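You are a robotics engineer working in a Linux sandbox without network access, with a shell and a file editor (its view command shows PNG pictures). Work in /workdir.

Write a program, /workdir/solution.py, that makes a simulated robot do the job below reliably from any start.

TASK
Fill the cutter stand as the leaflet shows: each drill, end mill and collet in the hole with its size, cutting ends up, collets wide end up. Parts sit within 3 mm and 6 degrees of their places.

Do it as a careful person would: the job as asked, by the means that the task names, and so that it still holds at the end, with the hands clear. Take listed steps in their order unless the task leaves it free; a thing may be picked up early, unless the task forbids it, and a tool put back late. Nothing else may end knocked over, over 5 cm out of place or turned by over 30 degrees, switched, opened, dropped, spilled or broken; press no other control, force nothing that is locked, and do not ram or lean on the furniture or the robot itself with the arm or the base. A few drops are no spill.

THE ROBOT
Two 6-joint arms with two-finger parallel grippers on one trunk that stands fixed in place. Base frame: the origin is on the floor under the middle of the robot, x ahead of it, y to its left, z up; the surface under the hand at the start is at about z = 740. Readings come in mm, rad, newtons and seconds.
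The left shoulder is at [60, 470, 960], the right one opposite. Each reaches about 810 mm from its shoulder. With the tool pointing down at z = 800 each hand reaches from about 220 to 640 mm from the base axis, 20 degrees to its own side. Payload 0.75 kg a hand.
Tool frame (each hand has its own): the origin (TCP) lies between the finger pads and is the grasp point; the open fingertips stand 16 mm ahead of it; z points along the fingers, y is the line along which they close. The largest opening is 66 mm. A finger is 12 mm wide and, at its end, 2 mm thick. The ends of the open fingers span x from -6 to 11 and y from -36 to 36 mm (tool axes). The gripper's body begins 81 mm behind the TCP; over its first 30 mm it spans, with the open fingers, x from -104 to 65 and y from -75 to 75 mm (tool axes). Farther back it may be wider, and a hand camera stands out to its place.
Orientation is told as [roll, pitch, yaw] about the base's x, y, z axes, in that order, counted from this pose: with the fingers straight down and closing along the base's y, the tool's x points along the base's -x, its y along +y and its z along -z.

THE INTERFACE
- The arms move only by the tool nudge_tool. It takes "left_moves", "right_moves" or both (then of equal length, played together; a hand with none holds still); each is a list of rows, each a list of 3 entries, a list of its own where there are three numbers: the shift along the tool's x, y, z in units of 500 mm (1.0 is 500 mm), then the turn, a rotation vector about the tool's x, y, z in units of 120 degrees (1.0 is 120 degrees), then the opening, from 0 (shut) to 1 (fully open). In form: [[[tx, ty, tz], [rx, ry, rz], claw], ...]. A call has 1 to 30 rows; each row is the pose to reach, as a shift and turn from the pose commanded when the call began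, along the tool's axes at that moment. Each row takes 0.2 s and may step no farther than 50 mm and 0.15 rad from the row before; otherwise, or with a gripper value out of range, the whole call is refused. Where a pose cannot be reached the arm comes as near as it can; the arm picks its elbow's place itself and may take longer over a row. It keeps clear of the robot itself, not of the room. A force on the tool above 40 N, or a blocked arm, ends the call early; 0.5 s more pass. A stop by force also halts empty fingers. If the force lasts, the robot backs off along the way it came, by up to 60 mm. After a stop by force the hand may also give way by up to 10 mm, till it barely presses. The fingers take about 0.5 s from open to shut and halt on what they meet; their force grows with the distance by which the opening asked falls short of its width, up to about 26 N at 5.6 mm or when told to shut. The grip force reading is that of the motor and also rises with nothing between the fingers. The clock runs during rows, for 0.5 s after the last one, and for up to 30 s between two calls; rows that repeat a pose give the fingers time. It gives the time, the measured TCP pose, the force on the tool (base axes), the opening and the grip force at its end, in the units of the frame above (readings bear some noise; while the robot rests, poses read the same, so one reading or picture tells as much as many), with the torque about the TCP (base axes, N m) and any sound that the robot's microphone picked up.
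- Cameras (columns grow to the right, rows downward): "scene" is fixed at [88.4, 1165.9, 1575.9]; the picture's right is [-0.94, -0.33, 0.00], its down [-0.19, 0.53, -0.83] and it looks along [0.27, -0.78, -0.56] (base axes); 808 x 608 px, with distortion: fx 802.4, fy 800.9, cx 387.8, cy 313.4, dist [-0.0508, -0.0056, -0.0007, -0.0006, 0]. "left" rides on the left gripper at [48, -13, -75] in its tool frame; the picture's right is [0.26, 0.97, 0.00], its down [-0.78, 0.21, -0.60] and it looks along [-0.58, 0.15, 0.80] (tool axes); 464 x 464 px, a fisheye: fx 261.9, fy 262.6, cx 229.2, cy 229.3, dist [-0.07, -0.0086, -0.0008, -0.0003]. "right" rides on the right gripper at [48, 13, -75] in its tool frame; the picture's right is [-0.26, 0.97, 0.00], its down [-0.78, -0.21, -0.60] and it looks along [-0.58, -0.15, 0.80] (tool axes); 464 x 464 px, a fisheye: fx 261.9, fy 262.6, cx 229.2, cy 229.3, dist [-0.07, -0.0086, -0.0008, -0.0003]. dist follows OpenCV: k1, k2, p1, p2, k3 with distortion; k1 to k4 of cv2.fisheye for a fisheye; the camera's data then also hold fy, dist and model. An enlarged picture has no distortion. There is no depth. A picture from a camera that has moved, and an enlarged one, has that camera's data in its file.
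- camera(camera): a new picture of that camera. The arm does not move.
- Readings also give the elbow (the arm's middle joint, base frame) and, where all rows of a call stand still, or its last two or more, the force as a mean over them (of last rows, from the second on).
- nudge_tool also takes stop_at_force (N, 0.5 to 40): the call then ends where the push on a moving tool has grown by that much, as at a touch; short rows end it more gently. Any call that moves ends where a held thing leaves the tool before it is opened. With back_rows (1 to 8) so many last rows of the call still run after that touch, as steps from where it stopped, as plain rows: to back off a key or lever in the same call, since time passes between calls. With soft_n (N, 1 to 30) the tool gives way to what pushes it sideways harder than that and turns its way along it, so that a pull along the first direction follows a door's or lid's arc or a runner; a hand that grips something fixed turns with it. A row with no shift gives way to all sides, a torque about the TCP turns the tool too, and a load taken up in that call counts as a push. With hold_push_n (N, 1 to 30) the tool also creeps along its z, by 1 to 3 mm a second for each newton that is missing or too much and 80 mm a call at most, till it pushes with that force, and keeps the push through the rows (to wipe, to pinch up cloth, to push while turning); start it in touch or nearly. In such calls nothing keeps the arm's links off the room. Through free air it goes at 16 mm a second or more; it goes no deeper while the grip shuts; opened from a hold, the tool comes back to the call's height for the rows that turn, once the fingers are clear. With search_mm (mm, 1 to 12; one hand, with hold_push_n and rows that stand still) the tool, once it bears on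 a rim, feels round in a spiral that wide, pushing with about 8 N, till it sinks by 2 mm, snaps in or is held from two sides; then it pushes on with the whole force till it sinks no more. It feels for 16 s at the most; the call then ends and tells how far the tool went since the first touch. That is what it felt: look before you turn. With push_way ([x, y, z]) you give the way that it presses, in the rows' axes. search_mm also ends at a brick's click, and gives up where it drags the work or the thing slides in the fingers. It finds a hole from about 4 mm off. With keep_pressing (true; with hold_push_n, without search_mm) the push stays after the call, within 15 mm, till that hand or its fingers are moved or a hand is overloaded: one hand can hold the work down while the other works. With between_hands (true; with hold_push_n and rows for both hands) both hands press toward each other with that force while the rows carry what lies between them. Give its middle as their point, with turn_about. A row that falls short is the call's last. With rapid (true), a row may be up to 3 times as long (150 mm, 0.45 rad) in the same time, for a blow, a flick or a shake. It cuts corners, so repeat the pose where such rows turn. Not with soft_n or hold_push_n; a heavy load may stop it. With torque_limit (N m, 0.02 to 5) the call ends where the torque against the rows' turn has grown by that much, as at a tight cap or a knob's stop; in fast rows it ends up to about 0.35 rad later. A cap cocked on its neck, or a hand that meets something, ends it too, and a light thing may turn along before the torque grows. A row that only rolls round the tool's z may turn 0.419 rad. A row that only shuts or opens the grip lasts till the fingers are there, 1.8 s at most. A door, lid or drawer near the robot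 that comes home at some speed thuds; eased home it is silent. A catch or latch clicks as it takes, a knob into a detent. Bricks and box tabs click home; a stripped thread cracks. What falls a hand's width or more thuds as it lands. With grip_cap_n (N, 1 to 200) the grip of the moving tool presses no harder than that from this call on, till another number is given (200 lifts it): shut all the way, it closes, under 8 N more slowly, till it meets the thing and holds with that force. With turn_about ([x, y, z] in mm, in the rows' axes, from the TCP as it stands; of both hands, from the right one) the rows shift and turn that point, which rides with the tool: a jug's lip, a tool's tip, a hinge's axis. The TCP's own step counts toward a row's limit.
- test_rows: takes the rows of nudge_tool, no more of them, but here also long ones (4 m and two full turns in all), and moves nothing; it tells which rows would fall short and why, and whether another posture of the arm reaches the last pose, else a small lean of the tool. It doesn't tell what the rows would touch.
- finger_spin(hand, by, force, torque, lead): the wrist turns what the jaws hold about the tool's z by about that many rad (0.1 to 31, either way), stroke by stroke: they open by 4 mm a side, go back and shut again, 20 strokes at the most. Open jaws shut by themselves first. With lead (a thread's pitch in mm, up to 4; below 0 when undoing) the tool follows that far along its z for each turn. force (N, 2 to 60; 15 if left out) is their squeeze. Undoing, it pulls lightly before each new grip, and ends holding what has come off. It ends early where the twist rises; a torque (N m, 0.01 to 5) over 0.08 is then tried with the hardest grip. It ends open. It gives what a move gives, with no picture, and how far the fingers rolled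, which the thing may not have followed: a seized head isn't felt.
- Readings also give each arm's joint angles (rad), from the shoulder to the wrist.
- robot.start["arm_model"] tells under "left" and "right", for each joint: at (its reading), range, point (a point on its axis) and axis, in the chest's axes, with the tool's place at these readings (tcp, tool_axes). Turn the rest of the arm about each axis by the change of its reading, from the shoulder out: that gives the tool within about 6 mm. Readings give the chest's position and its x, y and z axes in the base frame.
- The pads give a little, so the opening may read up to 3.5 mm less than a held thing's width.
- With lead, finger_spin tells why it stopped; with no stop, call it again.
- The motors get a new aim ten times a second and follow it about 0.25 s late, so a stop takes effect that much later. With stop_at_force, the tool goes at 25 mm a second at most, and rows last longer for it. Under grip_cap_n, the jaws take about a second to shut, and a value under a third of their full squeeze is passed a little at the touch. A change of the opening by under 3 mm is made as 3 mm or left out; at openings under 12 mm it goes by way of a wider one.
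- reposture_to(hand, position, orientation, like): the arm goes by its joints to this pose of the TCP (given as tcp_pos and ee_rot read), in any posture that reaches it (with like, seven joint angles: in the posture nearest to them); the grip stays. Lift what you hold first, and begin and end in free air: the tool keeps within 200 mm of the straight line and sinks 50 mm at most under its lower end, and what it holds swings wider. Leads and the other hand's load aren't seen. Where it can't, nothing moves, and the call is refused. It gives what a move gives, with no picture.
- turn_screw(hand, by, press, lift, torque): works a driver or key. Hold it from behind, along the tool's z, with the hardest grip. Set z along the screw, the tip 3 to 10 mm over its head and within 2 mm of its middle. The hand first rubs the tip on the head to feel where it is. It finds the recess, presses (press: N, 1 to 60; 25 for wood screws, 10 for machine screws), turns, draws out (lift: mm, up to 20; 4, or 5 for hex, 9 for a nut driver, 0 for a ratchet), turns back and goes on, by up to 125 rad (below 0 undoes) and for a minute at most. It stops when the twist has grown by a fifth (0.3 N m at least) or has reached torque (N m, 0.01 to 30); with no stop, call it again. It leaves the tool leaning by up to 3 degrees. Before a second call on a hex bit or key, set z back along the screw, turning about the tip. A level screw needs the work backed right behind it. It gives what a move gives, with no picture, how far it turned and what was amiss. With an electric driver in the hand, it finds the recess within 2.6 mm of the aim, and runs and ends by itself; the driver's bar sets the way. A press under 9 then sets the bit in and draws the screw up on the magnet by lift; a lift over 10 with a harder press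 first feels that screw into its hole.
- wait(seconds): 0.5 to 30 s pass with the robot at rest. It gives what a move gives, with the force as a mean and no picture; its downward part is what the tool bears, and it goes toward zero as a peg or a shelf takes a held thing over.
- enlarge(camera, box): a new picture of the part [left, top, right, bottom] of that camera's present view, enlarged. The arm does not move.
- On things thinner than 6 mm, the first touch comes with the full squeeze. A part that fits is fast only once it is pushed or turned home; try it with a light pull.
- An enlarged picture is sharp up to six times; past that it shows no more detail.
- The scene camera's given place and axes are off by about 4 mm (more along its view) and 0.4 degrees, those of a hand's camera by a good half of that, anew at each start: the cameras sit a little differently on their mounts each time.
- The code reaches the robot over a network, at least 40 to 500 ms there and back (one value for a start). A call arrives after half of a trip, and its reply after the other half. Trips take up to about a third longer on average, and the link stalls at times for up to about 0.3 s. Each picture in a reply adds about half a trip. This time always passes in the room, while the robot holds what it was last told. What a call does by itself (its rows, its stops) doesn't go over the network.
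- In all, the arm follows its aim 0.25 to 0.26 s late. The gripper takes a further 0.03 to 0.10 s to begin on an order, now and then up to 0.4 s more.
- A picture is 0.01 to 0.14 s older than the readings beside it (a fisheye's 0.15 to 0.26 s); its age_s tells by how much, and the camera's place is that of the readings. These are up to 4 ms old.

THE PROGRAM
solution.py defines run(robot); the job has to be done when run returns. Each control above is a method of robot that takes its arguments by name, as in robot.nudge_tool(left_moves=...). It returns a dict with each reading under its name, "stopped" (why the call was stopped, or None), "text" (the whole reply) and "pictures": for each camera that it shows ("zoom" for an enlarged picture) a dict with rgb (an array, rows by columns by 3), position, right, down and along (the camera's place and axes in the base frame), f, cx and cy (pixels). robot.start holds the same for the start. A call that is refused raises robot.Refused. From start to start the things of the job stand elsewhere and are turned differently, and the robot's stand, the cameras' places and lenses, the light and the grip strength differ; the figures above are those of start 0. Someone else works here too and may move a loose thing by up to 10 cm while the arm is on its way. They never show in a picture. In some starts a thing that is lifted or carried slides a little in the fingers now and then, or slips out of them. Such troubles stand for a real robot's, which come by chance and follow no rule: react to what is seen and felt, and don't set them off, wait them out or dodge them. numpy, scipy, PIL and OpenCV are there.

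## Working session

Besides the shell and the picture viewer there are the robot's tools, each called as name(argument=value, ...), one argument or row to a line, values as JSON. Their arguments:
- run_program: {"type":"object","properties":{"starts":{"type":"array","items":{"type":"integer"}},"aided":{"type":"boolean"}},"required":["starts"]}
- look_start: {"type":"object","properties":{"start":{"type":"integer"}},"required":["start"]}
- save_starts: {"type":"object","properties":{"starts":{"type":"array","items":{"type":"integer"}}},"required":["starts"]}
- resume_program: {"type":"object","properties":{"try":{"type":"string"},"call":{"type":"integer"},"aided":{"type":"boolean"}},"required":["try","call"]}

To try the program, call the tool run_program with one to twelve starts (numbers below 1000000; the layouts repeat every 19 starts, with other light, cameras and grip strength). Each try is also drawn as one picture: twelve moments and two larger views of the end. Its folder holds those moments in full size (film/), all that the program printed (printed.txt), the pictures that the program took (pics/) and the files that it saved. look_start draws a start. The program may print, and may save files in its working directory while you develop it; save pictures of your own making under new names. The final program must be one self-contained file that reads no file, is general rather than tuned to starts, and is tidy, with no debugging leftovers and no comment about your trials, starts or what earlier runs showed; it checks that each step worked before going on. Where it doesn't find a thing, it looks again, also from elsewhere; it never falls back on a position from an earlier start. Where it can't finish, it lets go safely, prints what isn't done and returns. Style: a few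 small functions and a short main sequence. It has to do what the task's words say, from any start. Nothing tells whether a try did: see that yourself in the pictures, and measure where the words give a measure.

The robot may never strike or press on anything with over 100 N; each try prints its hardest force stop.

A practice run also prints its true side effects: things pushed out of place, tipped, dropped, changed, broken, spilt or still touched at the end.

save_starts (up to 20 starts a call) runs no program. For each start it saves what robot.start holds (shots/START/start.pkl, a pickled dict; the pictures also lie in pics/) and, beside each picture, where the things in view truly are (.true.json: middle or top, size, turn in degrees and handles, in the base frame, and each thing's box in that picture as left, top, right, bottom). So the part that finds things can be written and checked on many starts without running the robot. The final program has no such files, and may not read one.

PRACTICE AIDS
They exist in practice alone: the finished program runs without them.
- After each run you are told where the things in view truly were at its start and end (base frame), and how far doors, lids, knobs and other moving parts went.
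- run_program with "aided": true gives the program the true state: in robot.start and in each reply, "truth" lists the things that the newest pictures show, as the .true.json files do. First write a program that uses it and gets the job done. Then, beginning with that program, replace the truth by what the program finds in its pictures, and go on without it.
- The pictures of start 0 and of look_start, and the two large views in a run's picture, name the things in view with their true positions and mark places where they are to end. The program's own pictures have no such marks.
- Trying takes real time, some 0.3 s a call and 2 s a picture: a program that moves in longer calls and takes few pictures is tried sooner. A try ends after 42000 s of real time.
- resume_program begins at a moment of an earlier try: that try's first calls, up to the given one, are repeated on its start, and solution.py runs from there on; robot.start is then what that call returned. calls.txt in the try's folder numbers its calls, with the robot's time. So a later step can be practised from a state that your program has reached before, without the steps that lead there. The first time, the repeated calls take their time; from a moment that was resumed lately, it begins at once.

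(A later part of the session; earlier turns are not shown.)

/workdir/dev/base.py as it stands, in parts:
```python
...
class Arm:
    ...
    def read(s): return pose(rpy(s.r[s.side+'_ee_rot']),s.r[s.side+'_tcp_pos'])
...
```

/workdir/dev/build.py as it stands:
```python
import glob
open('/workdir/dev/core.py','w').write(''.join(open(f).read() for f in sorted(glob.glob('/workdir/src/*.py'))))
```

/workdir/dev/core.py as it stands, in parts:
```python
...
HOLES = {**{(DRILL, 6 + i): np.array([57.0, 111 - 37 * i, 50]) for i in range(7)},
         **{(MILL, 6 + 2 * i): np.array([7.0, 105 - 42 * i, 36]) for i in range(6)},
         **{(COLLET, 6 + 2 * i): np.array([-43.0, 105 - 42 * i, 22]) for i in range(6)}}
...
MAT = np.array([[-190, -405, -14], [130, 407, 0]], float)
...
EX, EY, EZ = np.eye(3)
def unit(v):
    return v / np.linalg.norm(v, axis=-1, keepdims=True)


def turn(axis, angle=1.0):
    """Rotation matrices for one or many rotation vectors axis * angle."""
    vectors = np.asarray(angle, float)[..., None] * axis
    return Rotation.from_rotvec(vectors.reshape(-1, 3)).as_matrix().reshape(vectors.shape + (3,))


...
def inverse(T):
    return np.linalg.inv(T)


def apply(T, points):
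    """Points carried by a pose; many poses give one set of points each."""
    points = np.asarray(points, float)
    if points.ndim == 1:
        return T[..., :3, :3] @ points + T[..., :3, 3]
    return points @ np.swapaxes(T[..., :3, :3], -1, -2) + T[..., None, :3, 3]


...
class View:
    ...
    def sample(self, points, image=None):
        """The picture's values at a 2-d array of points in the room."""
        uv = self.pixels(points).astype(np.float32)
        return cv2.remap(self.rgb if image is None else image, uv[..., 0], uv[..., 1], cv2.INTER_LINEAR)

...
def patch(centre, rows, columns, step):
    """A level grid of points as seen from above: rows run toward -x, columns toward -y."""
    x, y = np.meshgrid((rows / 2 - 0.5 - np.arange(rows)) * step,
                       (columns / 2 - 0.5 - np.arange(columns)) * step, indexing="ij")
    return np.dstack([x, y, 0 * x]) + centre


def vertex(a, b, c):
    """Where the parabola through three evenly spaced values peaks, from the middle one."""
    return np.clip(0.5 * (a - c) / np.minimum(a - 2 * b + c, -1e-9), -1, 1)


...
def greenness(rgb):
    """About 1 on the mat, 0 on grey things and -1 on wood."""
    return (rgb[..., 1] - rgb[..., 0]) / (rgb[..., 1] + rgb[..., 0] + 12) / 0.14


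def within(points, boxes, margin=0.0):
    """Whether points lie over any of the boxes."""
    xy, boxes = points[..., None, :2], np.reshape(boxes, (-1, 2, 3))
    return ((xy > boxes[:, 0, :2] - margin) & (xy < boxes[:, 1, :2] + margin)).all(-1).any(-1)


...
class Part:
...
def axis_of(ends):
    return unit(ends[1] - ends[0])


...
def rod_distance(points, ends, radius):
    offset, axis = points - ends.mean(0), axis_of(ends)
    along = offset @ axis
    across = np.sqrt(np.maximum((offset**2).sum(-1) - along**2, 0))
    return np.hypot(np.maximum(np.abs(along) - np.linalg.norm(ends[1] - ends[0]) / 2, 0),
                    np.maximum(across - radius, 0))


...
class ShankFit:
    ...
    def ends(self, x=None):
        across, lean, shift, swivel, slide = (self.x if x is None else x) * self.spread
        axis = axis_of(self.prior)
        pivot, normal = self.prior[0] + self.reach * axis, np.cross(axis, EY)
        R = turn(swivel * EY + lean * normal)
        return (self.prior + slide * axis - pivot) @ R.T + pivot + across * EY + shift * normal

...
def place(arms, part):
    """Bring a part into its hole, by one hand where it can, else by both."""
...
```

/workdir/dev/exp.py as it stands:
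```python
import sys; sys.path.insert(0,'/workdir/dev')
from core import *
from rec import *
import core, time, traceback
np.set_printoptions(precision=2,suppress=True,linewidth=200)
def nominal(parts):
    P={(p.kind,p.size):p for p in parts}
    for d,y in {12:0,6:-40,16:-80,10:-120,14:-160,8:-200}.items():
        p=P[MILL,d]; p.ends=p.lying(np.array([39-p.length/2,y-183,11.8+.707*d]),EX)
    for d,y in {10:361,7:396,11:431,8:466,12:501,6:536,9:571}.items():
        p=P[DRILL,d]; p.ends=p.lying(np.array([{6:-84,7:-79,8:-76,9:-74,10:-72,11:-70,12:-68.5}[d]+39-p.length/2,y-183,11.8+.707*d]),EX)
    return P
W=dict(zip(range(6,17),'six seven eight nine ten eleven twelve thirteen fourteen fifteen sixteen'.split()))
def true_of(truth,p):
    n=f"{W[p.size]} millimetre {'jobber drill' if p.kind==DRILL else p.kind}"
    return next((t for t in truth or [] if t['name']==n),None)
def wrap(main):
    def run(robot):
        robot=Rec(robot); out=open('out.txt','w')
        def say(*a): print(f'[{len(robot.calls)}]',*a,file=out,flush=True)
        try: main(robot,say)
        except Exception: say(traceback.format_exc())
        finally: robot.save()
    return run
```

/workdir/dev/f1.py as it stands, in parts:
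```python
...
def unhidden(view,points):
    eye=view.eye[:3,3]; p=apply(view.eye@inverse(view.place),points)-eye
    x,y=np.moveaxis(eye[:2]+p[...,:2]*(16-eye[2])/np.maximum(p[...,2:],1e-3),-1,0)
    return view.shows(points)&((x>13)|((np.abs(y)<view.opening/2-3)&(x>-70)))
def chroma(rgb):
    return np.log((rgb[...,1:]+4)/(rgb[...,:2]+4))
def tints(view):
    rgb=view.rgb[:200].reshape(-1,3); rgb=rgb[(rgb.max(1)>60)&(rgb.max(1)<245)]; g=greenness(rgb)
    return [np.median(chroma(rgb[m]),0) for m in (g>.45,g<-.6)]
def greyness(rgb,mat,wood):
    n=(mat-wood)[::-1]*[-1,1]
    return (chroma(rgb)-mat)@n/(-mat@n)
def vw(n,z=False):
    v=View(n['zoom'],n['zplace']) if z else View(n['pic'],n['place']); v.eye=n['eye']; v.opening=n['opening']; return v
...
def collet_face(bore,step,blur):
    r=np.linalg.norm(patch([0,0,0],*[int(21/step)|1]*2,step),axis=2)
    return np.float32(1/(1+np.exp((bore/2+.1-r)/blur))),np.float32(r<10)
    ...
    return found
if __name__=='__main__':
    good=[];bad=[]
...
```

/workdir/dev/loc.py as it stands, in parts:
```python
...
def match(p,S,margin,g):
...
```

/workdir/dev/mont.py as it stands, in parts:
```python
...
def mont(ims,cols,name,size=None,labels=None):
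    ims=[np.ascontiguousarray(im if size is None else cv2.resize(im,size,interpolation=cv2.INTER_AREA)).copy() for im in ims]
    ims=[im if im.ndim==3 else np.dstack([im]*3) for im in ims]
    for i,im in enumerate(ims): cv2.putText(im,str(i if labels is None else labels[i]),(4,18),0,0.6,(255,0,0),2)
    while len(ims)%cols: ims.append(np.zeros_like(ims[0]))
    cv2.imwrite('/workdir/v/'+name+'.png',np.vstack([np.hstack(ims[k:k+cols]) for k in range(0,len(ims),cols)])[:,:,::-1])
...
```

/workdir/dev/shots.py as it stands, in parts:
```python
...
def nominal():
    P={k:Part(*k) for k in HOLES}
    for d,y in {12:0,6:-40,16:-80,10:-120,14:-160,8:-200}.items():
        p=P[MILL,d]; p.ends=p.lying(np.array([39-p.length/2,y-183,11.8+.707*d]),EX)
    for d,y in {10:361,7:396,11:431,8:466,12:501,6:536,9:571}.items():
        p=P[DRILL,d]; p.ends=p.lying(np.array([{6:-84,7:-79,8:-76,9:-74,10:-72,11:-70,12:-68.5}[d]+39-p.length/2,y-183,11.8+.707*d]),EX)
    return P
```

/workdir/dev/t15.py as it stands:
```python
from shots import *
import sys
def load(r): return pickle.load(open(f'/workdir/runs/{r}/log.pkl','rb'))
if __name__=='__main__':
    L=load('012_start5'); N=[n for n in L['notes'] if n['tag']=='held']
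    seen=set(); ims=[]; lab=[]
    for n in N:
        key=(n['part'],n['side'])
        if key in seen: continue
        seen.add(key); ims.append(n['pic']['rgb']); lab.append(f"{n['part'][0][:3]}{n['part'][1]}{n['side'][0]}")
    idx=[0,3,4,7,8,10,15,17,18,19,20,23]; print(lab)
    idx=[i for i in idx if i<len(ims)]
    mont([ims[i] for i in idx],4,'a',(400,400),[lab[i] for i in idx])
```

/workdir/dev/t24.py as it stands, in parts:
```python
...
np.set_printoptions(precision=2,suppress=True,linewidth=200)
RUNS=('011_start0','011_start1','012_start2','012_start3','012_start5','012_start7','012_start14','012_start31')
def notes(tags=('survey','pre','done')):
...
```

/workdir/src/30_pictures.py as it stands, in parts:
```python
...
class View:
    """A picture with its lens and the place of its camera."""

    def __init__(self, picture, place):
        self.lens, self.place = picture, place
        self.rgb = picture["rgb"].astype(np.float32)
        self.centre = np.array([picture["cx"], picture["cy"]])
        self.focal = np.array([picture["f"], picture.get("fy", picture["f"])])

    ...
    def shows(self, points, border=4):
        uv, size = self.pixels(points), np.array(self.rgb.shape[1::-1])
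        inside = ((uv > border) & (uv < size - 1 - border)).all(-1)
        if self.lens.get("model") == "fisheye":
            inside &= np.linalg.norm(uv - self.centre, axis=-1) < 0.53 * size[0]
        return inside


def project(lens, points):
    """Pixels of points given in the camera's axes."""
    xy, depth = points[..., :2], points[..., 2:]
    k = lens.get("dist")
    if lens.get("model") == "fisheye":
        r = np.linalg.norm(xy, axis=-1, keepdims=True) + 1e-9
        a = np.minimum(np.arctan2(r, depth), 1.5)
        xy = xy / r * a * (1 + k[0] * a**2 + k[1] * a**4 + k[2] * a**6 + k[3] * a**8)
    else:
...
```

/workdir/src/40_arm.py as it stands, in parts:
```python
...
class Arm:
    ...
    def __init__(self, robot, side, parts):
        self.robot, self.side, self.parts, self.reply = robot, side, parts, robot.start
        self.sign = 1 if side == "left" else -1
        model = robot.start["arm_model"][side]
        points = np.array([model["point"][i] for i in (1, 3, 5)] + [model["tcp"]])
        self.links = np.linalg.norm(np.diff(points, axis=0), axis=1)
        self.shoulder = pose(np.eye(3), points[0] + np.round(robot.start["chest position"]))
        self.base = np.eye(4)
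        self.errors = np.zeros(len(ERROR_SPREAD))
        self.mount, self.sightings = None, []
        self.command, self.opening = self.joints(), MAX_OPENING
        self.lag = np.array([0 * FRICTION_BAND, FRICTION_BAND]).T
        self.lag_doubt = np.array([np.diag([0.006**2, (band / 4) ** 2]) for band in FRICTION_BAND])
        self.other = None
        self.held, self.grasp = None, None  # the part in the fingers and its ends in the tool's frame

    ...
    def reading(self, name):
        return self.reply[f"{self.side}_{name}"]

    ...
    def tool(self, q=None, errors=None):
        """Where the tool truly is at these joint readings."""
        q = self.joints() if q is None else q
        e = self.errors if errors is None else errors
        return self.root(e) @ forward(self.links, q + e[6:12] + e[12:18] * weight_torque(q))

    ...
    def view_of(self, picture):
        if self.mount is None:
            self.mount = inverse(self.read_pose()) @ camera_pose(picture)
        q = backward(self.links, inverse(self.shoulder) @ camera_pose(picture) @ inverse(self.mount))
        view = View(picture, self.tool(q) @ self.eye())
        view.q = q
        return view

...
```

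```bash
cd /workdir/dev; cat > f2.py <<'E'
from f1 import *
def find_collets(view,middle,reach,step,tint):
    grid=patch(middle,*[int((2*reach+21)/step)|1]*2,step)
    rgb=view.sample(grid); red=np.ascontiguousarray(rgb[...,0]); ok=np.float32(unhidden(view,grid))
    grey=np.float32(np.clip(greyness(rgb,*tint),0,1))
    found=[]; maps=[]
    mean=lambda im,k: cv2.matchTemplate(im,k/k.sum(),cv2.TM_CCORR)
    bores=np.arange(5,17.1,1)
    for bore in bores:
        face,mask=collet_face(bore,step,.6*step)
        s=np.nan_to_num(cv2.matchTemplate(red,face,cv2.TM_CCOEFF_NORMED,mask=mask),posinf=0,neginf=0)
        maps.append(np.dstack([s,mean(grey,face*mask),mean(ok,mask),1-(mean(red,1-face)+10)/(mean(red,face*mask)+10)]))
    maps=np.array(maps); score=maps[...,0]*(maps[...,1]>.4)*(maps[...,2]>.99)*(maps[...,3]>.25); best=score.max(0); h=len(face)//2
    for i,j in np.argwhere((best==cv2.dilate(best,np.ones((2*h+1,)*2)))&(best>.45)):
        k=np.clip(score[:,i,j].argmax(),1,len(bores)-2); found.append((bores[k]+vertex(*maps[k-1:k+2,i,j,0]),grid[i+h,j+h],maps[k,i,j]))
    return found
if __name__=='__main__':
    for n in notes(('pre',)):
        if n['part'][0]!=COLLET: continue
        v=vw(n); z=vw(n,True); t=n['true'] and np.array(n['true']['centre'])-n['S']+17*EZ
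        for view,step in ((v,.5),(z,.3)):
            f=find_collets(view,n['ends'][1],12,step,tints(v))
            print(n['run'][4:],n['part'][1],[('%.1f'%b,p[:2]-t[:2] if t is not None else None,m) for b,p,m in f],'el %.0f'%np.degrees(np.arcsin(unit(v.place[:3,3]-n['ends'][1])[2])))
    good=[];bad=[]
    for i,n in enumerate(notes(('survey',))):
        v=vw(n); T={int([k for k,w in W.items() if t['name'].startswith(w+' ')][0]):np.array(t['centre'])-n['S'] for t in n['truth0']+n['truth'] if 'collet' in t['name']}
        f=find_collets(v,np.append(v.place[:2,3],34),140,.8,tints(v))
        for b,p,m in f:
            k=min(T,key=lambda k:np.linalg.norm((T[k]-p)[:2])); d=(p-T[k])[:2]; el=np.degrees(np.arcsin(unit(v.place[:3,3]-p)[2]))
            (good if np.linalg.norm(d)<7 else bad).append((i,b,k,*p[:2],*d,el,*m))
    good,bad=np.array(good),np.array(bad)
    print(len(good),'size err',np.percentile(good[:,1]-good[:,2],[0,5,50,95,100]));print(good[np.argsort(good[:,8])[:8]]); print(np.sort(good[:,9])[:10],np.sort(good[:,11])[:10])
    print(len(bad)); print(bad[np.argsort(-bad[:,8])[:10]])
E
time python3 f2.py
```

```text
start1 6 [('5.4', array([ 0.1, -0.5]), array([0.92, 0.85, 1.  , 0.57], dtype=float32))] el 42
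start1 6 [('5.6', array([ 0.3, -0.3]), array([0.8 , 0.85, 1.  , 0.71], dtype=float32))] el 42
start1 6 [('5.2', array([-0.9,  0. ]), array([0.9 , 0.92, 1.  , 0.55], dtype=float32))] el 23
start1 6 [('5.2', array([-0.5,  0.1]), array([0.76, 0.95, 1.  , 0.63], dtype=float32))] el 23
start1 8 [('7.0', array([-0.9,  0.5]), array([0.95, 0.89, 1.  , 0.61], dtype=float32))] el 27
start1 8 [('7.1', array([-0.6,  0.3]), array([0.91, 0.9 , 1.  , 0.75], dtype=float32))] el 27
start1 10 [('9.1', array([0.1, 0. ]), array([0.97, 0.87, 1.  , 0.7 ], dtype=float32))] el 34
start1 10 [('9.4', array([0.3, 0. ]), array([0.93, 0.86, 1.  , 0.8 ], dtype=float32))] el 34
start1 12 [('11.0', array([0.1, 0. ]), array([0.98, 0.87, 1.  , 0.71], dtype=float32))] el 35
start1 12 [('11.5', array([ 0.6, -0.3]), array([0.93, 0.86, 1.  , 0.78], dtype=float32))] el 35
start1 14 [('12.9', array([-1.9,  0. ]), array([0.98, 0.86, 1.  , 0.7 ], dtype=float32))] el 36
start1 14 [('13.5', array([-1.5,  0. ]), array([0.94, 0.86, 1.  , 0.75], dtype=float32))] el 36
start1 16 [('14.9', array([-0.9,  0. ]), array([0.97, 0.88, 1.  , 0.69], dtype=float32))] el 36
start1 16 [('15.5', array([-0.3,  0. ]), array([0.94, 0.86, 1.  , 0.74], dtype=float32))] el 36
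start5 6 [('5.7', array([-1. ,  0.5]), array([0.94, 0.82, 1.  , 0.61], dtype=float32))] el 32
start5 6 [('5.5', array([-0.9,  0.6]), array([0.8 , 0.86, 1.  , 0.72], dtype=float32))] el 32
start5 6 [('5.7', array([-2.4,  0. ]), array([0.93, 0.89, 1.  , 0.62], dtype=float32))] el 24
start5 6 [('5.0', array([-2.7,  0.4]), array([0.76, 0.86, 1.  , 0.68], dtype=float32))] el 24
start5 6 [('5.5', array([-2.5, -0.5]), array([0.91, 0.88, 1.  , 0.59], dtype=float32))] el 26
start5 6 [('5.1', array([-2.4,  0.3]), array([0.74, 0.86, 1.  , 0.66], dtype=float32))] el 26
start5 8 [('7.6', array([-1.,  0.]), array([0.96, 0.83, 1.  , 0.64], dtype=float32))] el 56
start5 8 [('7.8', array([-0.6,  0. ]), array([0.83, 0.82, 1.  , 0.7 ], dtype=float32))] el 56
start5 8 [('7.3', array([-2.4,  0. ]), array([0.95, 0.87, 1.  , 0.75], dtype=float32))] el 32
start5 8 [('7.5', array([-1.9,  0.4]), array([0.84, 0.86, 1.  , 0.75], dtype=float32))] el 32
start5 8 [('7.4', array([-2.,  0.]), array([0.95, 0.88, 1.  , 0.77], dtype=float32))] el 35
start5 8 [('7.6', array([-1.8,  0.6]), array([0.84, 0.87, 1.  , 0.75], dtype=float32))] el 35
start5 10 [('9.5', array([-1.,  1.]), array([0.96, 0.81, 1.  , 0.72], dtype=float32))] el 34
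start5 10 [('9.7', array([-0.6,  0.9]), array([0.89, 0.84, 1.  , 0.77], dtype=float32))] el 34
start5 12 [('10.8', array([-2.,  1.]), array([0.97, 0.86, 1.  , 0.73], dtype=float32))] el 24
start5 12 [('11.1', array([-1.5,  0.9]), array([0.95, 0.86, 1.  , 0.81], dtype=float32))] el 24
start5 14 [('13.4', array([-1.5,  0.5]), array([0.97, 0.85, 1.  , 0.77], dtype=float32))] el 31
start5 14 [('13.6', array([-1.2,  0.9]), array([0.93, 0.85, 1.  , 0.76], dtype=float32))] el 31
start5 16 [('15.1', array([-2. ,  0.5]), array([0.98, 0.85, 1.  , 0.73], dtype=float32))] el 32
start5 16 [('15.7', array([-1.2,  0.3]), array([0.93, 0.84, 1.  , 0.74], dtype=float32))] el 32
start14 6 [('5.4', array([-0.5,  1. ]), array([0.93, 0.86, 1.  , 0.59], dtype=float32))] el 42
start14 6 [('5.7', array([-0.3,  0.9]), array([0.79, 0.84, 1.  , 0.74], dtype=float32))] el 42
start14 6 [] el 46
start14 6 [] el 46
start14 6 [] el 44
start14 6 [] el 44
start14 6 [] el 35
start14 6 [] el 35
start14 8 [('7.5', array([-0.5,  0.5]), array([0.95, 0.82, 1.  , 0.71], dtype=float32))] el 58
start14 8 [('7.9', array([0. , 0.6]), array([0.83, 0.82, 1.  , 0.69], dtype=float32))] el 58
start14 8 [] el 44
start14 8 [] el 44
start14 8 [] el 31
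start14 8 [] el 31
start14 10 [] el 42
start14 10 [] el 42
83 size err [-2.95 -1.11 -0.47  0.    1.61]
[[  46.      7.61    6.    -86.28 -383.7     3.32   -0.7    62.8     0.48    0.94    1.      0.27]
 [  13.      8.89   10.    116.11 -248.5    -1.29   -0.5    49.48    0.68    0.83    1.      0.42]
 [  21.     11.05   14.    -62.87 -211.55    1.73   -1.55   76.02    0.75    0.8     0.99    0.49]
 [  52.      6.31    6.   -128.75 -339.91    0.85    0.09   82.19    0.77    0.96    1.      0.42]
 [  28.      6.47    6.   -128.89 -340.67    0.71   -0.67   80.3     0.82    0.95    1.      0.43]
 [  11.      5.61    6.   -157.36 -355.96    1.24    1.04   50.82    0.85    0.92    1.      0.38]
 [  36.      6.35    6.   -129.33 -339.74    0.27    0.26   80.      0.85    0.93    1.      0.45]
 [  14.     10.44   12.    116.51 -309.38    0.11   -0.38   50.24    0.88    0.89    1.      0.59]]
[0.65 0.67 0.68 0.68 0.68 0.68 0.69 0.69 0.71 0.72] [0.27 0.38 0.42 0.42 0.43 0.45 0.46 0.48 0.48 0.49]
192
[[  54.     13.11    8.     26.02 -385.36   90.62 -110.36   54.06    0.73    0.42    1.      0.31]
 [  22.     12.83   12.     29.09 -386.33 -103.31   -4.33   65.4     0.69    0.47    1.      0.29]
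 [   6.     12.65    8.     29.16 -385.71  -95.24  -80.71   64.25    0.67    0.48    1.      0.26]
 [  46.     12.65   12.     29.72 -386.9    94.32  -46.9    64.8     0.66    0.48    1.      0.32]
 [  62.     14.13   12.     30.78 -386.69   95.38  -46.69   65.51    0.65    0.43    1.      0.28]
 [  38.     12.5    12.     28.83 -386.52   71.43    3.48   64.23    0.65    0.49    1.      0.26]
 [  30.     12.24    8.     29.64 -386.26  -78.76   -1.26   63.92    0.65    0.51    1.      0.34]
 [  15.     14.26   10.     28.45 -185.14  -88.95   62.86   44.34    0.65    0.41    1.      0.38]
 [  46.     10.63   10.      5.72 -276.5    41.32  -54.5    71.14    0.61    0.4     1.      0.27]
 [  53.     13.18    8.     26.   -251.09   90.6    23.91   59.58    0.61    0.41    1.      0.34]]
numpy/_core/fromnumeric.py:3860: RuntimeWarning: Mean of empty slice.
  return _methods._mean(a, axis=axis, dtype=dtype,
numpy/_core/_methods.py:136: RuntimeWarning: invalid value encountered in divide
  ret = um.true_divide(

real	0m28.143s
user	0m27.771s
sys	0m0.253s
```

```bash
cd /workdir/dev; cat > f3.py <<'E'
from f1 import *
def metal_maps(view,grid,tint):
    rgb=cv2.GaussianBlur(view.sample(grid),(0,0),.6); g=greyness(rgb,*tint)
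    eye=view.place[:3,3]; floor=eye+(grid-eye)*(eye[2]/(eye[2]-grid[...,2:]))
    ok=unhidden(view,grid)&within(floor,MAT,-4)
    grey=np.clip((g-.3)/.35,0,1); gold=np.clip((-g-.5)/.5,0,1)
    return np.float32(np.dstack([grey+gold,gold,ok,rgb[...,0]]))
if __name__=='__main__':
    N=notes(('survey',)); ims=[]
    for i in (0,9,16,25,33,40,48,57,5,14,21,30,37,46,53,62):
        n=N[i]; v=vw(n); c=[-35,280,18] if i%8<2 else [10,-280,18]
        grid=patch(c,220,300,1); m=metal_maps(v,grid,tints(v))
        ims+=[np.uint8(np.dstack([m[...,0]*m[...,2]*255,(m[...,0]-m[...,1])*m[...,2]*255,(1-m[...,2])*120]))]
    mont(ims,4,'a',(450,330))
E
time python3 f3.py
```

```text
real	0m1.094s
user	0m1.126s
sys	0m0.140s
```

View /workdir/v/a.png

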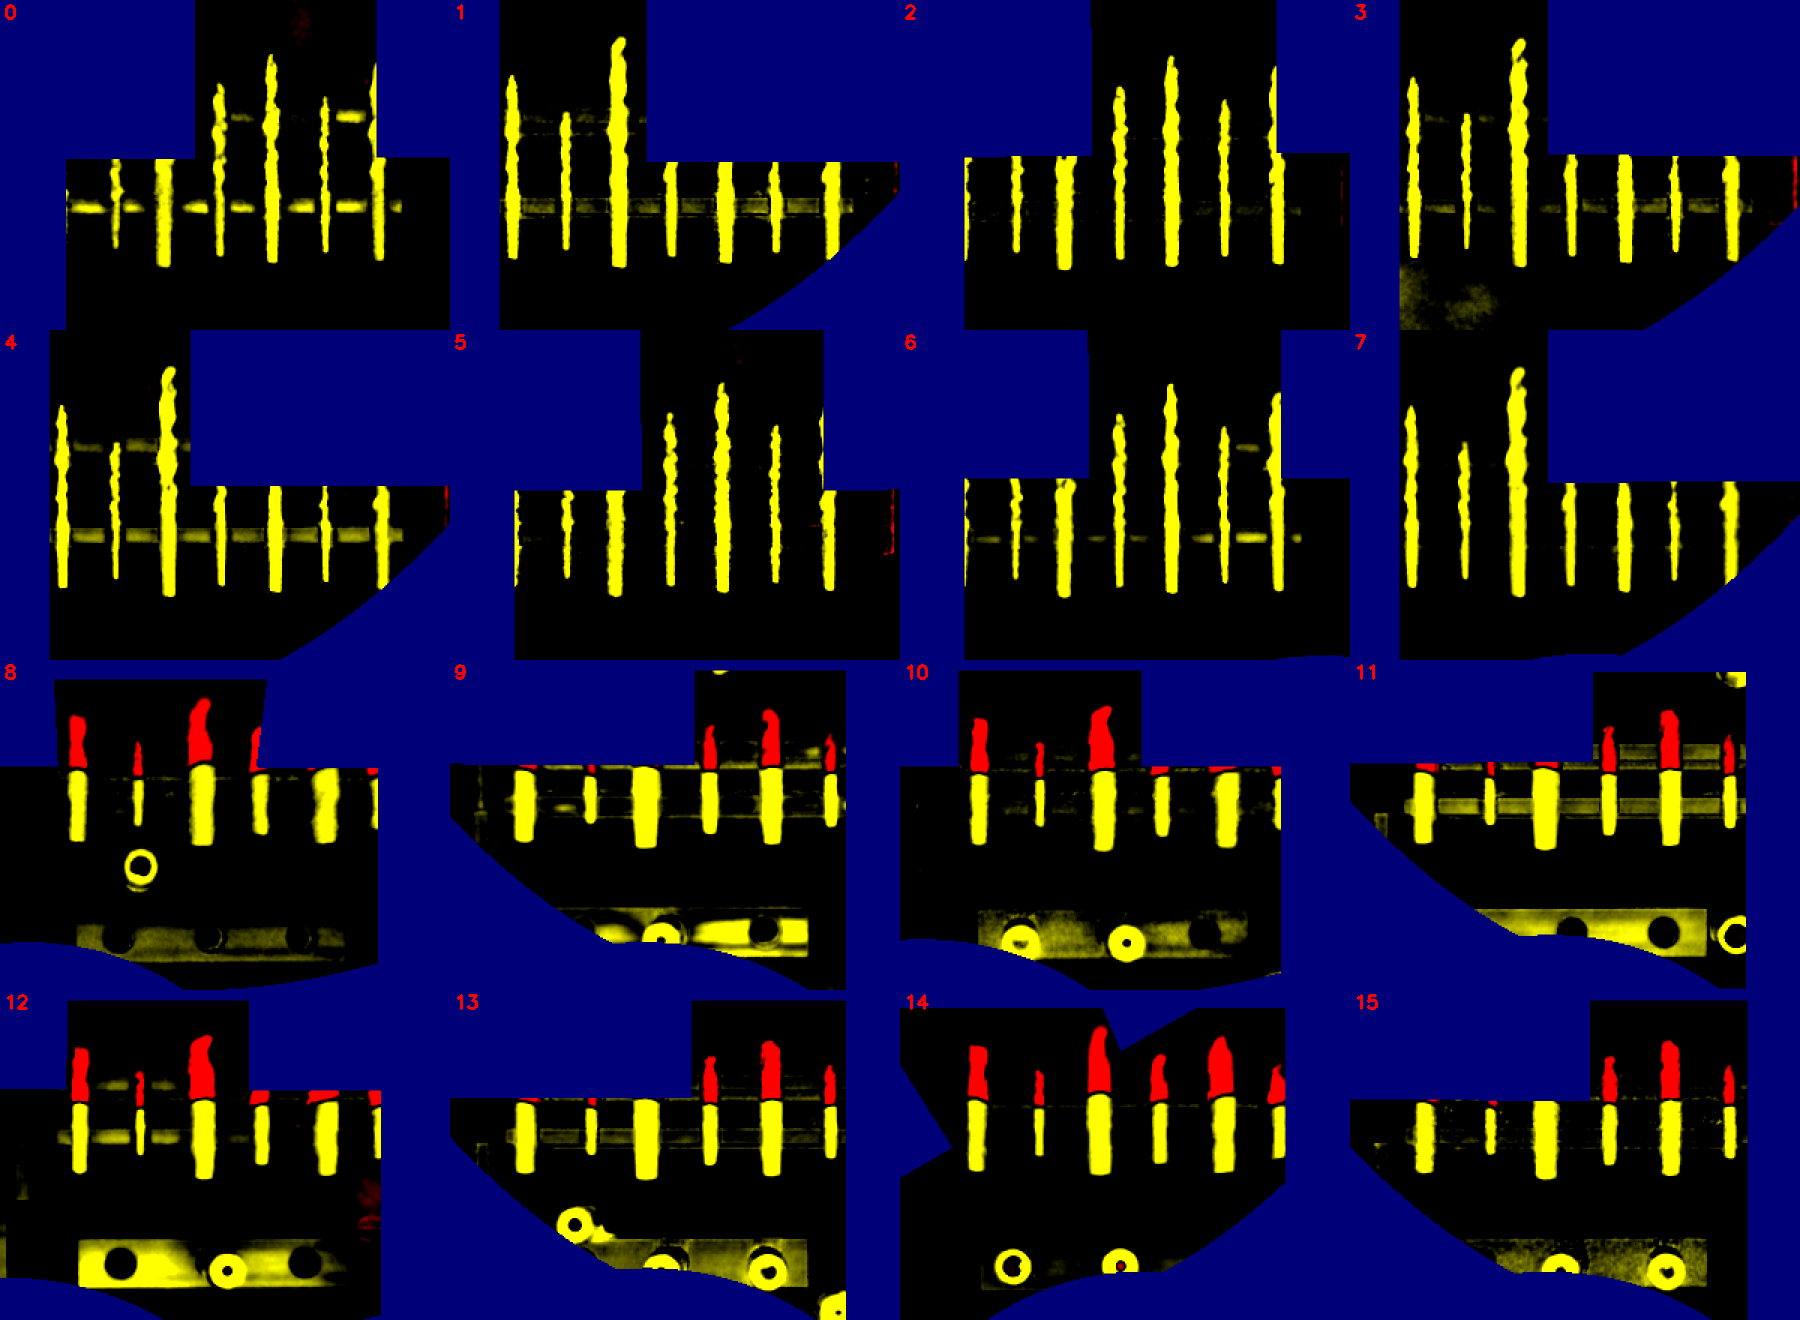

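```bash
cd /workdir/dev; cat > t26.py <<'E'
from f1 import *
N=notes(('survey',))
for i in range(0,64,4):
    n=N[i]; v=vw(n); mat,wood=tints(v); nn=unit((mat-wood)[::-1]*[-1,1])
    P=nominal([Part(*k) for k in HOLES])
    def col(k,a,b):
        p=P[k]; pts=np.linspace(p.ends[0]+a*EX,p.ends[0]+b*EX,10)[None]+p.radius*EZ; c=np.median(v.sample(pts)[0],0); return c,chroma(c)-mat
    if i%8==0: x=[col((DRILL,8),3,15),col((DRILL,11),3,15)]
    else:
        v=vw(N[i+1]); x=[col((MILL,16),3,15),col((MILL,16),62,85)]
    r=v.sample(patch([-62.5,265,18] if i%8==0 else [-64,-240,7],4,4,1)).mean((0,1))
    print(n['run'][4:],mat,wood-mat,'%.2f'%(-mat@nn),*[q for y in x for q in y],'wood',r,chroma(r)-mat)
E
python3 t26.py
```

```text
start0 [ 0.34 -0.04] [-0.55 -0.4 ] 0.24 [131.35 138.07 126.87] [-0.3  -0.04] [74.35 83.35 85.1 ] [-0.24  0.06] wood [254.66 254.54 221.39] [-0.35 -0.09]
start0 [ 0.27 -0.09] [-0.51 -0.39] 0.24 [168.33 163.02 145.33] [-0.3  -0.02] [178.15 158.71  81.46] [-0.38 -0.55] wood [254.61 240.28 190.47] [-0.33 -0.14]
start1 [ 0.35 -0.02] [-0.56 -0.36] 0.21 [106.99 111.63 112.55] [-0.31  0.03] [59.49 67.55 74.54] [-0.23  0.12] wood [242.82 237.34 193.5 ] [-0.38 -0.18]
start1 [ 0.26 -0.08] [-0.48 -0.35] 0.21 [176.86 174.77 175.83] [-0.27  0.08] [200.03 172.7   73.72] [-0.4  -0.74] wood [254.91 246.21 203.7 ] [-0.29 -0.11]
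start2 [ 0.32 -0.06] [-0.55 -0.35] 0.22 [98.19 97.06 93.97] [-0.34  0.03] [63.8  67.99 71.98] [-0.26  0.11] wood [246.05 220.9  165.19] [-0.43 -0.23]
start2 [ 0.34 -0.07] [-0.54 -0.33] 0.24 [162.68 168.25 169.41] [-0.3   0.08] [199.86 176.53  78.53] [-0.46 -0.71] wood [236.81 222.78 182.44] [-0.4  -0.12]
start3 [ 0.27 -0.1 ] [-0.49 -0.3 ] 0.23 [100.77  95.75  85.13] [-0.32 -0.01] [66.76 65.74 63.52] [-0.29  0.07] wood [224.98 200.45 150.9 ] [-0.38 -0.18]
start3 [ 0.29 -0.07] [-0.51 -0.4 ] 0.24 [146.72 153.58 157.37] [-0.25  0.09] [181.32 155.94  69.66] [-0.44 -0.71] wood [223.53 208.69 171.03] [-0.36 -0.13]
start5 [ 0.29 -0.07] [-0.51 -0.37] 0.23 [98.02 97.61 90.79] [-0.29  0.  ] [64.6  68.83 69.61] [-0.23  0.08] wood [239.93 226.83 182.67] [-0.34 -0.14]
start5 [ 0.22 -0.08] [-0.45 -0.4 ] 0.21 [178.78 183.11 183.54] [-0.19  0.08] [208.77 182.68  83.68] [-0.35 -0.67] wood [254.85 254.73 238.12] [-0.22  0.02]
start7 [ 0.21 -0.13] [-0.48 -0.29] 0.22 [105.17  91.31  80.58] [-0.34  0.01] [60.88 56.49 54.28] [-0.28  0.09] wood [246.78 202.16 144.99] [-0.4  -0.19]
start7 [ 0.29 -0.08] [-0.49 -0.31] 0.22 [162.41 163.15 164.14] [-0.29  0.08] [197.   165.68  73.24] [-0.46 -0.71] wood [245.01 219.79 173.52] [-0.4  -0.16]
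start14 [ 0.32 -0.05] [-0.53 -0.37] 0.23 [126.16 132.43 130.94] [-0.28  0.04] [71.   79.09 85.17] [-0.22  0.12] wood [254.61 254.24 208.58] [-0.32 -0.14]
start14 [ 0.26 -0.09] [-0.47 -0.33] 0.22 [147.55 142.31 132.05] [-0.29  0.02] [189.61 157.56  63.9 ] [-0.44 -0.78] wood [232.25 203.13 152.45] [-0.39 -0.19]
start31 [ 0.33 -0.08] [-0.55 -0.32] 0.24 [137.27 138.   130.23] [-0.33  0.03] [80.   84.28 86.74] [-0.28  0.11] wood [254.6  254.48 204.34] [-0.33 -0.13]
start31 [ 0.3  -0.09] [-0.5  -0.33] 0.24 [151.53 156.38 158.2 ] [-0.27  0.1 ] [185.26 164.    70.19] [-0.42 -0.73] wood [238.09 219.31 174.87] [-0.38 -0.14]
```

```bash
cd /workdir; python3 - <<'E'
import re
s=open('src/30_pictures.py').read()
s=s.replace('''    def __init__(self, picture, place):
        self.lens, self.place = picture, place
''','''    def __init__(self, picture, place):
        self.lens, self.place = picture, place
        self.q = self.tool = self.opening = self.tint = None  # set for a hand's camera
''')
s=s.replace('''        return inside

''','''        return inside

    def sees(self, points):
        """Whether points are in a hand camera's picture and not behind the fingers."""
        eye = apply(inverse(self.tool), self.place[:3, 3])
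        ray = apply(inverse(self.tool), points) - eye
        at_tips = eye + ray * (16 - eye[2]) / np.maximum(ray[..., 2:], 1e-3)
        between_fingers = (np.abs(at_tips[..., 1]) < self.opening / 2 - 3) & (at_tips[..., 0] > -70)
        return self.shows(points) & ((at_tips[..., 0] > 12) | between_fingers)

''',1)
open('src/30_pictures.py','w').write(s)
s=open('src/40_arm.py').read()
s=s.replace('''        view.q = q
''','''        self.tint = mat_tint(view.rgb, self.tint)
        view.q, view.tool, view.opening, view.tint = q, self.tool(q), self.reading("finger_gap"), self.tint
''').replace("self.mount, self.sightings = None, []","self.mount, self.tint, self.sightings = None, None, []")
open('src/40_arm.py','w').write(s)
E
cat > src/36_finding.py <<'E'


# ---------------------------------------------------------------- finding loose parts

def chroma(rgb):
    return np.log((rgb[..., 1:] + 4) / (rgb[..., :2] + 4))


def mat_tint(rgb, known):
    """The mat's chroma in a picture that shows enough of it."""
    mat = (greenness(rgb) > 0.45) & (rgb[..., 1] > 60) & (rgb[..., 1] < 245)
    return np.median(chroma(rgb[mat]), 0) if known is None or mat.mean() > 0.1 else known


def metal(view, points):
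    """How much points look like steel, and like gold, rather than like the mat, wood or their shade."""
    rgb = cv2.GaussianBlur(view.sample(points), (0, 0), 0.6)
    tint = chroma(rgb) - view.tint
    grey = tint @ [-2.48, 3.57]
    pale_wood = (rgb[..., 0] > 205) & (tint[..., 1] < -0.03)
    return np.float32(np.clip((grey - 0.3) / 0.35, 0, 1) * ~pale_wood), np.float32(np.clip(-2 * grey - 1, 0, 1))


def at_height(view, points, z):
    """Where the lines of sight through some points reach another height."""
    eye = view.place[:3, 3]
    return eye + (points - eye) * (eye[2] - z) / (eye[2] - points[..., 2:])


def peaks_of(score, least, apart):
    """The places of a map's peaks, the highest first."""
    peaks = np.argwhere((score == cv2.dilate(score, np.ones((apart, apart)))) & (score > least))
    return peaks[np.argsort(-score[tuple(peaks.T)])]


def find_bores(view, middle, reach, step):
    """Collet tops within reach of a point, in its level: each one's middle, bore and score."""
    count = int(21 / step) | 1
    radius = np.linalg.norm(patch([0, 0, 0], count, count, step), axis=2)
    grid = patch(middle, *[count + 2 * int(reach / step)] * 2, step)
    red = cv2.morphologyEx(view.sample(grid)[..., 0], cv2.MORPH_CLOSE, np.ones([int(1 / step) | 1] * 2))
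    steel, top = metal(view, grid)[0], np.float32(radius < 10)

    def mean(image, weights):
        return cv2.matchTemplate(np.float32(image), weights / weights.sum(), cv2.TM_CCORR)

    seen, bores, scores = mean(view.sees(grid), top) > 0.999, np.arange(4, 19), []
    for bore in bores:
        ring = np.float32(1 / (1 + np.exp((bore / 2 - 0.15 - radius) / (0.6 * step))))
        fits = seen & (mean(steel, ring * top) > 0.45) & (mean(red, 1 - ring) < 0.72 * mean(red, ring * top) - 3)
        scores.append(np.where(fits, cv2.matchTemplate(red, ring, cv2.TM_CCOEFF_NORMED, mask=top), 0))
    found, scores = [], np.array(scores)
    for i, j in peaks_of(scores.max(0), 0.7, count):
        k = scores[1:-1, i, j].argmax() + 1
        found.append((grid[i + count // 2, j + count // 2], bores[k] + vertex(*scores[k - 1:k + 2, i, j]), scores[k, i, j]))
    return found


@dataclass
class Bar:
    """What looks like a lying cutter; its ends are the foot and the tip."""
    ends: np.ndarray
    width: float
    gold: bool
    whole: bool


def trace_bar(view, middle, axis):
    """Follow a bar of metal from a point on it to both its ends."""
    along, across = np.arange(-160, 160, 0.5), np.arange(-12, 12.1, 0.5)
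    for _ in range(3):
        side = np.cross(EZ, axis)
        strip = middle + along[:, None, None] * axis + across[:, None] * side
        seen = view.sees(strip) & within(at_height(view, strip, 0), MAT, -2)
        steel, gold = metal(view, strip) * seen
        filled = steel + gold
        on = np.uint8(filled[:, np.abs(across) < 2.6].mean(1) > 0.3)
        runs = cv2.connectedComponents(cv2.morphologyEx(on[:, None], cv2.MORPH_CLOSE, np.ones((9, 1))))[1][:, 0]
        run = np.flatnonzero((runs == runs[len(along) // 2]) & (runs > 0))
        if len(run) < 50:
            return None
        width = np.median(filled[run].sum(1)) / 2
        weights = filled[run] * (np.abs(across) < width / 2 + 3) + 1e-3
        slope, offset = np.polyfit(along[run], weights @ across / weights.sum(1), 1, w=weights.sum(1))
        ends = middle + along[run[[0, -1]], None] * (axis + slope * side) + offset * side
        middle, axis = ends.mean(0), axis_of(ends)
    shade = np.log(view.sample(strip)[run][:, np.abs(across) < 0.4 * width, 0] + 20)
    rough = [shade[rows].std(0).mean() + 3 * gold[run][rows].mean() for rows in (slice(8, 48), slice(-48, -8))]
    around = seen[max(run[0] - 6, 0):run[-1] + 7, np.abs(across) < width / 2 + 1]
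    b= Bar(ends if rough[0] < rough[1] else ends[::-1], width, gold[run].sum() > 0.15 * filled[run].sum(), around.all())
    b.rough=sorted(rough); b.fill=filled[run][:,np.abs(across)<width/2].mean(); b.side=filled[run][:,np.abs(across)>width/2+2].mean()
    return b


def find_bars(view, middle, reach):
    """The bars of metal on the board within reach of a point, in its level."""
    grid = patch(middle, reach, reach, 2.0)
    filled = sum(metal(view, grid)) * view.sees(grid) * within(at_height(view, grid, 0), MAT, -4)
    axes, ridges = turn(EZ, np.radians(np.arange(0, 180, 6))) @ EX, []
    for axis in axes:
        along, across = (np.abs(patch([0, 0, 0], 25, 25, 2.0) @ a) for a in (axis, np.cross(EZ, axis)))
        bands = [np.float32((along < 18) & (np.abs(across - offset) < 2)) for offset in (0, 13)]
        ridges.append(cv2.filter2D(filled, -1, bands[0] / bands[0].sum() - 2 * bands[1] / bands[1].sum()))
    bars, ridges = [], np.array(ridges)
    for i, j in peaks_of(ridges.max(0), 0.45, 7):
        if all(rod_distance(grid[i, j], bar.ends, bar.width / 2) > 3 for bar in bars):
            bar = trace_bar(view, grid[i, j], axes[ridges[:, i, j].argmax()])
            if bar and all(np.linalg.norm((bar.ends - b.ends).mean(0)) > 6 for b in bars):
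                bars.append(bar)
    return bars
E
python3 dev/build.py; cd dev; cat > f4.py <<'E'
from t24 import *
from exp import W,true_of,nominal
def vw(n,z=False):
    v=View(n['zoom'],n['zplace']) if z else View(n['pic'],n['place']); v.tool=v.place@inverse(n['eye']); v.opening=n['opening']; v.tint=mat_tint(View(n['pic'],n['place']).rgb,None); return v
if __name__=='__main__':
    P=[p for p in nominal([Part(*k) for k in HOLES]).values() if p.ends is not None]; R={}
    for i,n in enumerate(notes(('survey',))):
        v=vw(n)
        for b in find_bars(v,np.append(v.place[:2,3],18),150):
            if not b.whole: continue
            p=min(P,key=lambda p:np.linalg.norm((p.ends-b.ends).mean(0))); e=at_height(v,b.ends,p.ends[0,2]); d=(e-p.ends)[:,:2].ravel(); L=np.linalg.norm(e[1]-e[0])
            if np.abs(d).max()>10: print('odd',i,b.ends.ravel(),'%.1f %.1f'%(L,b.width),b.gold,np.array([*b.rough,b.fill,b.side]),p if np.linalg.norm((p.ends-b.ends).mean(0))<10 else '')
            else: R.setdefault(p,[]).append([*d,L-p.length,b.width-p.size,b.gold,*b.rough,b.rough[1]/b.rough[0],b.fill,b.side])
    for p in P:
        if p in R: r=np.array(R[p]); print(p,len(r),'\n  min',r.min(0),'\n  max',r.max(0))
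E
time python3 f4.py
```

```text
odd 2 [-127.42 -159.27   18.   -155.8  -149.55   18.  ] 29.6 18.2 False [0.21 0.22 0.81 0.17] 
odd 3 [-137.57 -135.64   18.   -153.5  -158.67   18.  ] 27.7 18.6 False [0.2  0.2  0.74 0.08] 
odd 11 [ -72.86 -273.42   18.    -44.88 -284.31   18.  ] 29.2 16.9 False [0.28 0.29 0.68 0.06] 
odd 14 [ -61.96 -299.17   18.    -61.41 -328.16   18.  ] 28.9 12.4 False [0.   0.   0.89 0.  ] 
odd 19 [ -76.25 -272.59   18.    -45.83 -285.38   18.  ] 32.1 18.3 False [0.27 0.27 0.82 0.16] 
odd 21 [ -69.57 -292.14   18.    -68.42 -264.16   18.  ] 27.2 19.4 False [0.28 0.28 0.75 0.26] 
odd 27 [-120.15 -361.71   18.   -138.78 -333.25   18.  ] 33.3 16.5 False [0.31 0.33 0.76 0.21] 
odd 28 [ -98.51 -215.75   18.   -110.62 -245.41   18.  ] 32.4 8.6 False [0.3  0.31 0.65 0.14] 
odd 34 [ -68.35 -187.23   18.   -100.03 -169.03   18.  ] 36.1 7.9 False [0.28 0.38 0.59 0.16] 
odd 35 [-136.34 -332.98   18.   -121.78 -360.91   18.  ] 30.9 16.4 False [0.24 0.25 0.72 0.11] 
odd 37 [ -65.99 -221.56   18.    -69.84 -251.31   18.  ] 30.3 22.1 False [0.   0.   0.84  nan] 
odd 38 [ -63.76 -299.03   18.    -62.47 -327.5    18.  ] 28.4 10.5 False [0.  0.  0.8 0. ] 
odd 51 [-124.42 -363.74   18.   -133.7  -332.01   18.  ] 32.4 18.3 False [0.23 0.24 0.82 0.21] 
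odd 60 [-165.64 -366.48   18.   -149.91 -387.81   18.  ] 26.6 19.2 False [0.24 0.25 0.8  0.21] 
odd 61 [ -56.47 -354.72   18.    -75.12 -329.31   18.  ] 30.9 14.1 False [0.23 0.24 0.73 0.3 ] 
6 mm drill 8 
  min [-1.71 -0.74 -2.77 -0.35 -2.07 -1.76  0.    0.04  0.1   1.68  0.84  0.  ] 
  max [ 0.96  0.77  0.43  1.42 -0.03  0.39  0.    0.09  0.23  4.31  0.89  0.01]
7 mm drill 8 
  min [-1.26 -0.83 -5.56 -0.02 -4.81 -2.44  0.    0.03  0.17  4.11  0.83  0.  ] 
  max [ 1.32  0.56 -2.61  1.   -3.32 -0.47  0.    0.05  0.22  6.66  0.93  0.02]
8 mm drill 8 
  min [-2.29 -0.31 -3.96  0.05 -1.68 -2.41  0.    0.06  0.17  1.91  0.86  0.  ] 
  max [ 0.17  0.82 -0.99  0.98 -0.66 -0.52  0.    0.09  0.29  4.04  0.91  0.02]
9 mm drill 8 
  min [-1.57 -1.06 -5.67 -0.3  -5.1  -2.84  0.    0.02  0.14  3.46  0.89  0.  ] 
  max [ 0.74  0.98 -3.14  1.42 -3.11 -1.19  0.    0.04  0.22  6.76  0.94  0.01]
11 mm drill 8 
  min [-0.56 -0.86 -3.73  0.21 -4.17 -3.11  0.    0.07  0.13  1.64  0.88  0.  ] 
  max [ 1.89  0.31 -1.18  1.36 -2.16 -1.53  0.    0.1   0.24  2.39  0.92  0.02]
12 mm drill 8 
  min [ 0.21 -0.92 -0.14  0.03 -0.85 -3.36  0.    0.04  0.13  2.94  0.9   0.  ] 
  max [ 2.45  0.27  2.14  1.58  0.14 -0.59  0.    0.05  0.21  4.66  0.93  0.02]
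6 mm end mill 11 
  min [-2.65 -1.18 -3.97 -0.45 -2.33 -1.24  1.    0.04  0.56  8.89  0.75  0.  ] 
  max [ 0.47  0.65  0.06  0.93  0.15  2.08  1.    0.08  0.84 15.41  0.89  0.1 ]
8 mm end mill 8 
  min [-1.02 -1.56 -1.85 -0.73 -1.32 -1.15  1.    0.03  0.95 18.66  0.84  0.  ] 
  max [ 1.61  0.09  0.78  0.79 -0.31  0.17  1.    0.05  1.07 35.54  0.91  0.02]
10 mm end mill 9 
  min [-0.97 -0.78 -1.31 -0.62 -0.37 -1.59  1.    0.02  1.15 37.05  0.85  0.  ] 
  max [ 1.09  0.81  1.72  1.1   0.66  0.22  1.    0.03  1.24 65.28  0.9   0.02]
12 mm end mill 13 
  min [-0.96 -2.96 -0.99 -0.98 -1.21 -2.59  1.    0.02  1.22 33.03  0.86  0.  ] 
  max [ 1.93  1.14  1.06  1.    0.96  2.44  1.    0.04  1.66 55.28  0.93  0.07]
14 mm end mill 9 
  min [-0.95 -1.79 -0.23 -0.61  0.72 -2.07  1.    0.03  1.44 27.01  0.88  0.  ] 
  max [ 2.22 -0.16  3.76  1.76  2.09  1.03  1.    0.05  1.79 53.4   0.93  0.02]
16 mm end mill 7 
  min [-0.8  -2.48  0.04  0.41  0.51 -2.25  1.    0.03  1.52 38.15  0.86  0.01] 
  max [ 0.99 -0.73  3.52  1.84  2.56  0.01  1.    0.04  1.81 60.44  0.9   0.03]/workdir/dev/core.py:493: RuntimeWarning: Mean of empty slice.
  b.rough=sorted(rough); b.fill=filled[run][:,np.abs(across)<width/2].mean(); b.side=filled[run][:,np.abs(across)>width/2+2].mean()
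numpy/_core/_methods.py:144: RuntimeWarning: invalid value encountered in divide
  ret = ret.dtype.type(ret / rcount)

real	0m11.483s
user	0m11.411s
sys	0m0.375s
```

```bash
cd /workdir/dev; cat > t27.py <<'E'
from t24 import *
import re,collections
C=collections.Counter()
for r in RUNS:
    L=load(r)
    for name,kw,rep in L['calls']:
        t=rep['text']
        for line in t.split('\n'):
            if re.match(r'(left|right)_|t:|chest',line): continue
            C[name+': '+re.sub(r'[-\d.]+','#',line)[:330]]+=1
for k,v in C.most_common(): print(v,k)
print([k for k in L['calls'][5][2]])
N=[n for n in L['notes']]
H=[]
for r in ('011_start1','012_start5'):
    H+=[n for n in load(r)['notes'] if n['tag']=='held' and n['part'][0]==COLLET]
mont([n['pic']['rgb'] for n in H[:6]]+[n['zoom']['rgb'] for n in H[:12]],6,'a',(300,300))
E
python3 t27.py
```

```text
1916 nudge_tool: left joints allow a turn about the tool's z of: [#, #]
734 camera: taken
715 nudge_tool: right joints allow a turn about the tool's z of: [#, #]
328 enlarge: # times; it has an f, cx and cy of its own
28 nudge_tool: left hand out of reach, approached as far as the arm can: row # (row #: joint # at its end (# is at the shoulder); short by # mm and # rad)
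23 nudge_tool: stops so far: #, the hardest at # N
11 nudge_tool: left hand out of reach, approached as far as the arm can: row # (row #: joint #, # at its end (# is at the shoulder); short by # mm and # rad)
7 nudge_tool: the left forearm leant on something, up to # N
6 wait: stops so far: #, the hardest at # N
4 nudge_tool: left hand out of reach, approached as far as the arm can: row # (row #: the arm would meet the robot's body; short by # mm and # rad)
4 nudge_tool: stopped in row # (left hand): the force on the tool passed its limit at # N (the readings are from after the stop); the commanded pose is now the measured one
3 nudge_tool: left hand out of reach, approached as far as the arm can: row # (row #: the arm can't take that pose from this posture; short by # mm and # rad)
2 wait: the left forearm leant on something, up to # N
1 nudge_tool: heard: thud
1 nudge_tool: left hand out of reach, approached as far as the arm can: row # (row #: the arm is stretched; short by # mm and # rad)
['stopped', 'text', 'taken', 'truth', 'pictures']
```

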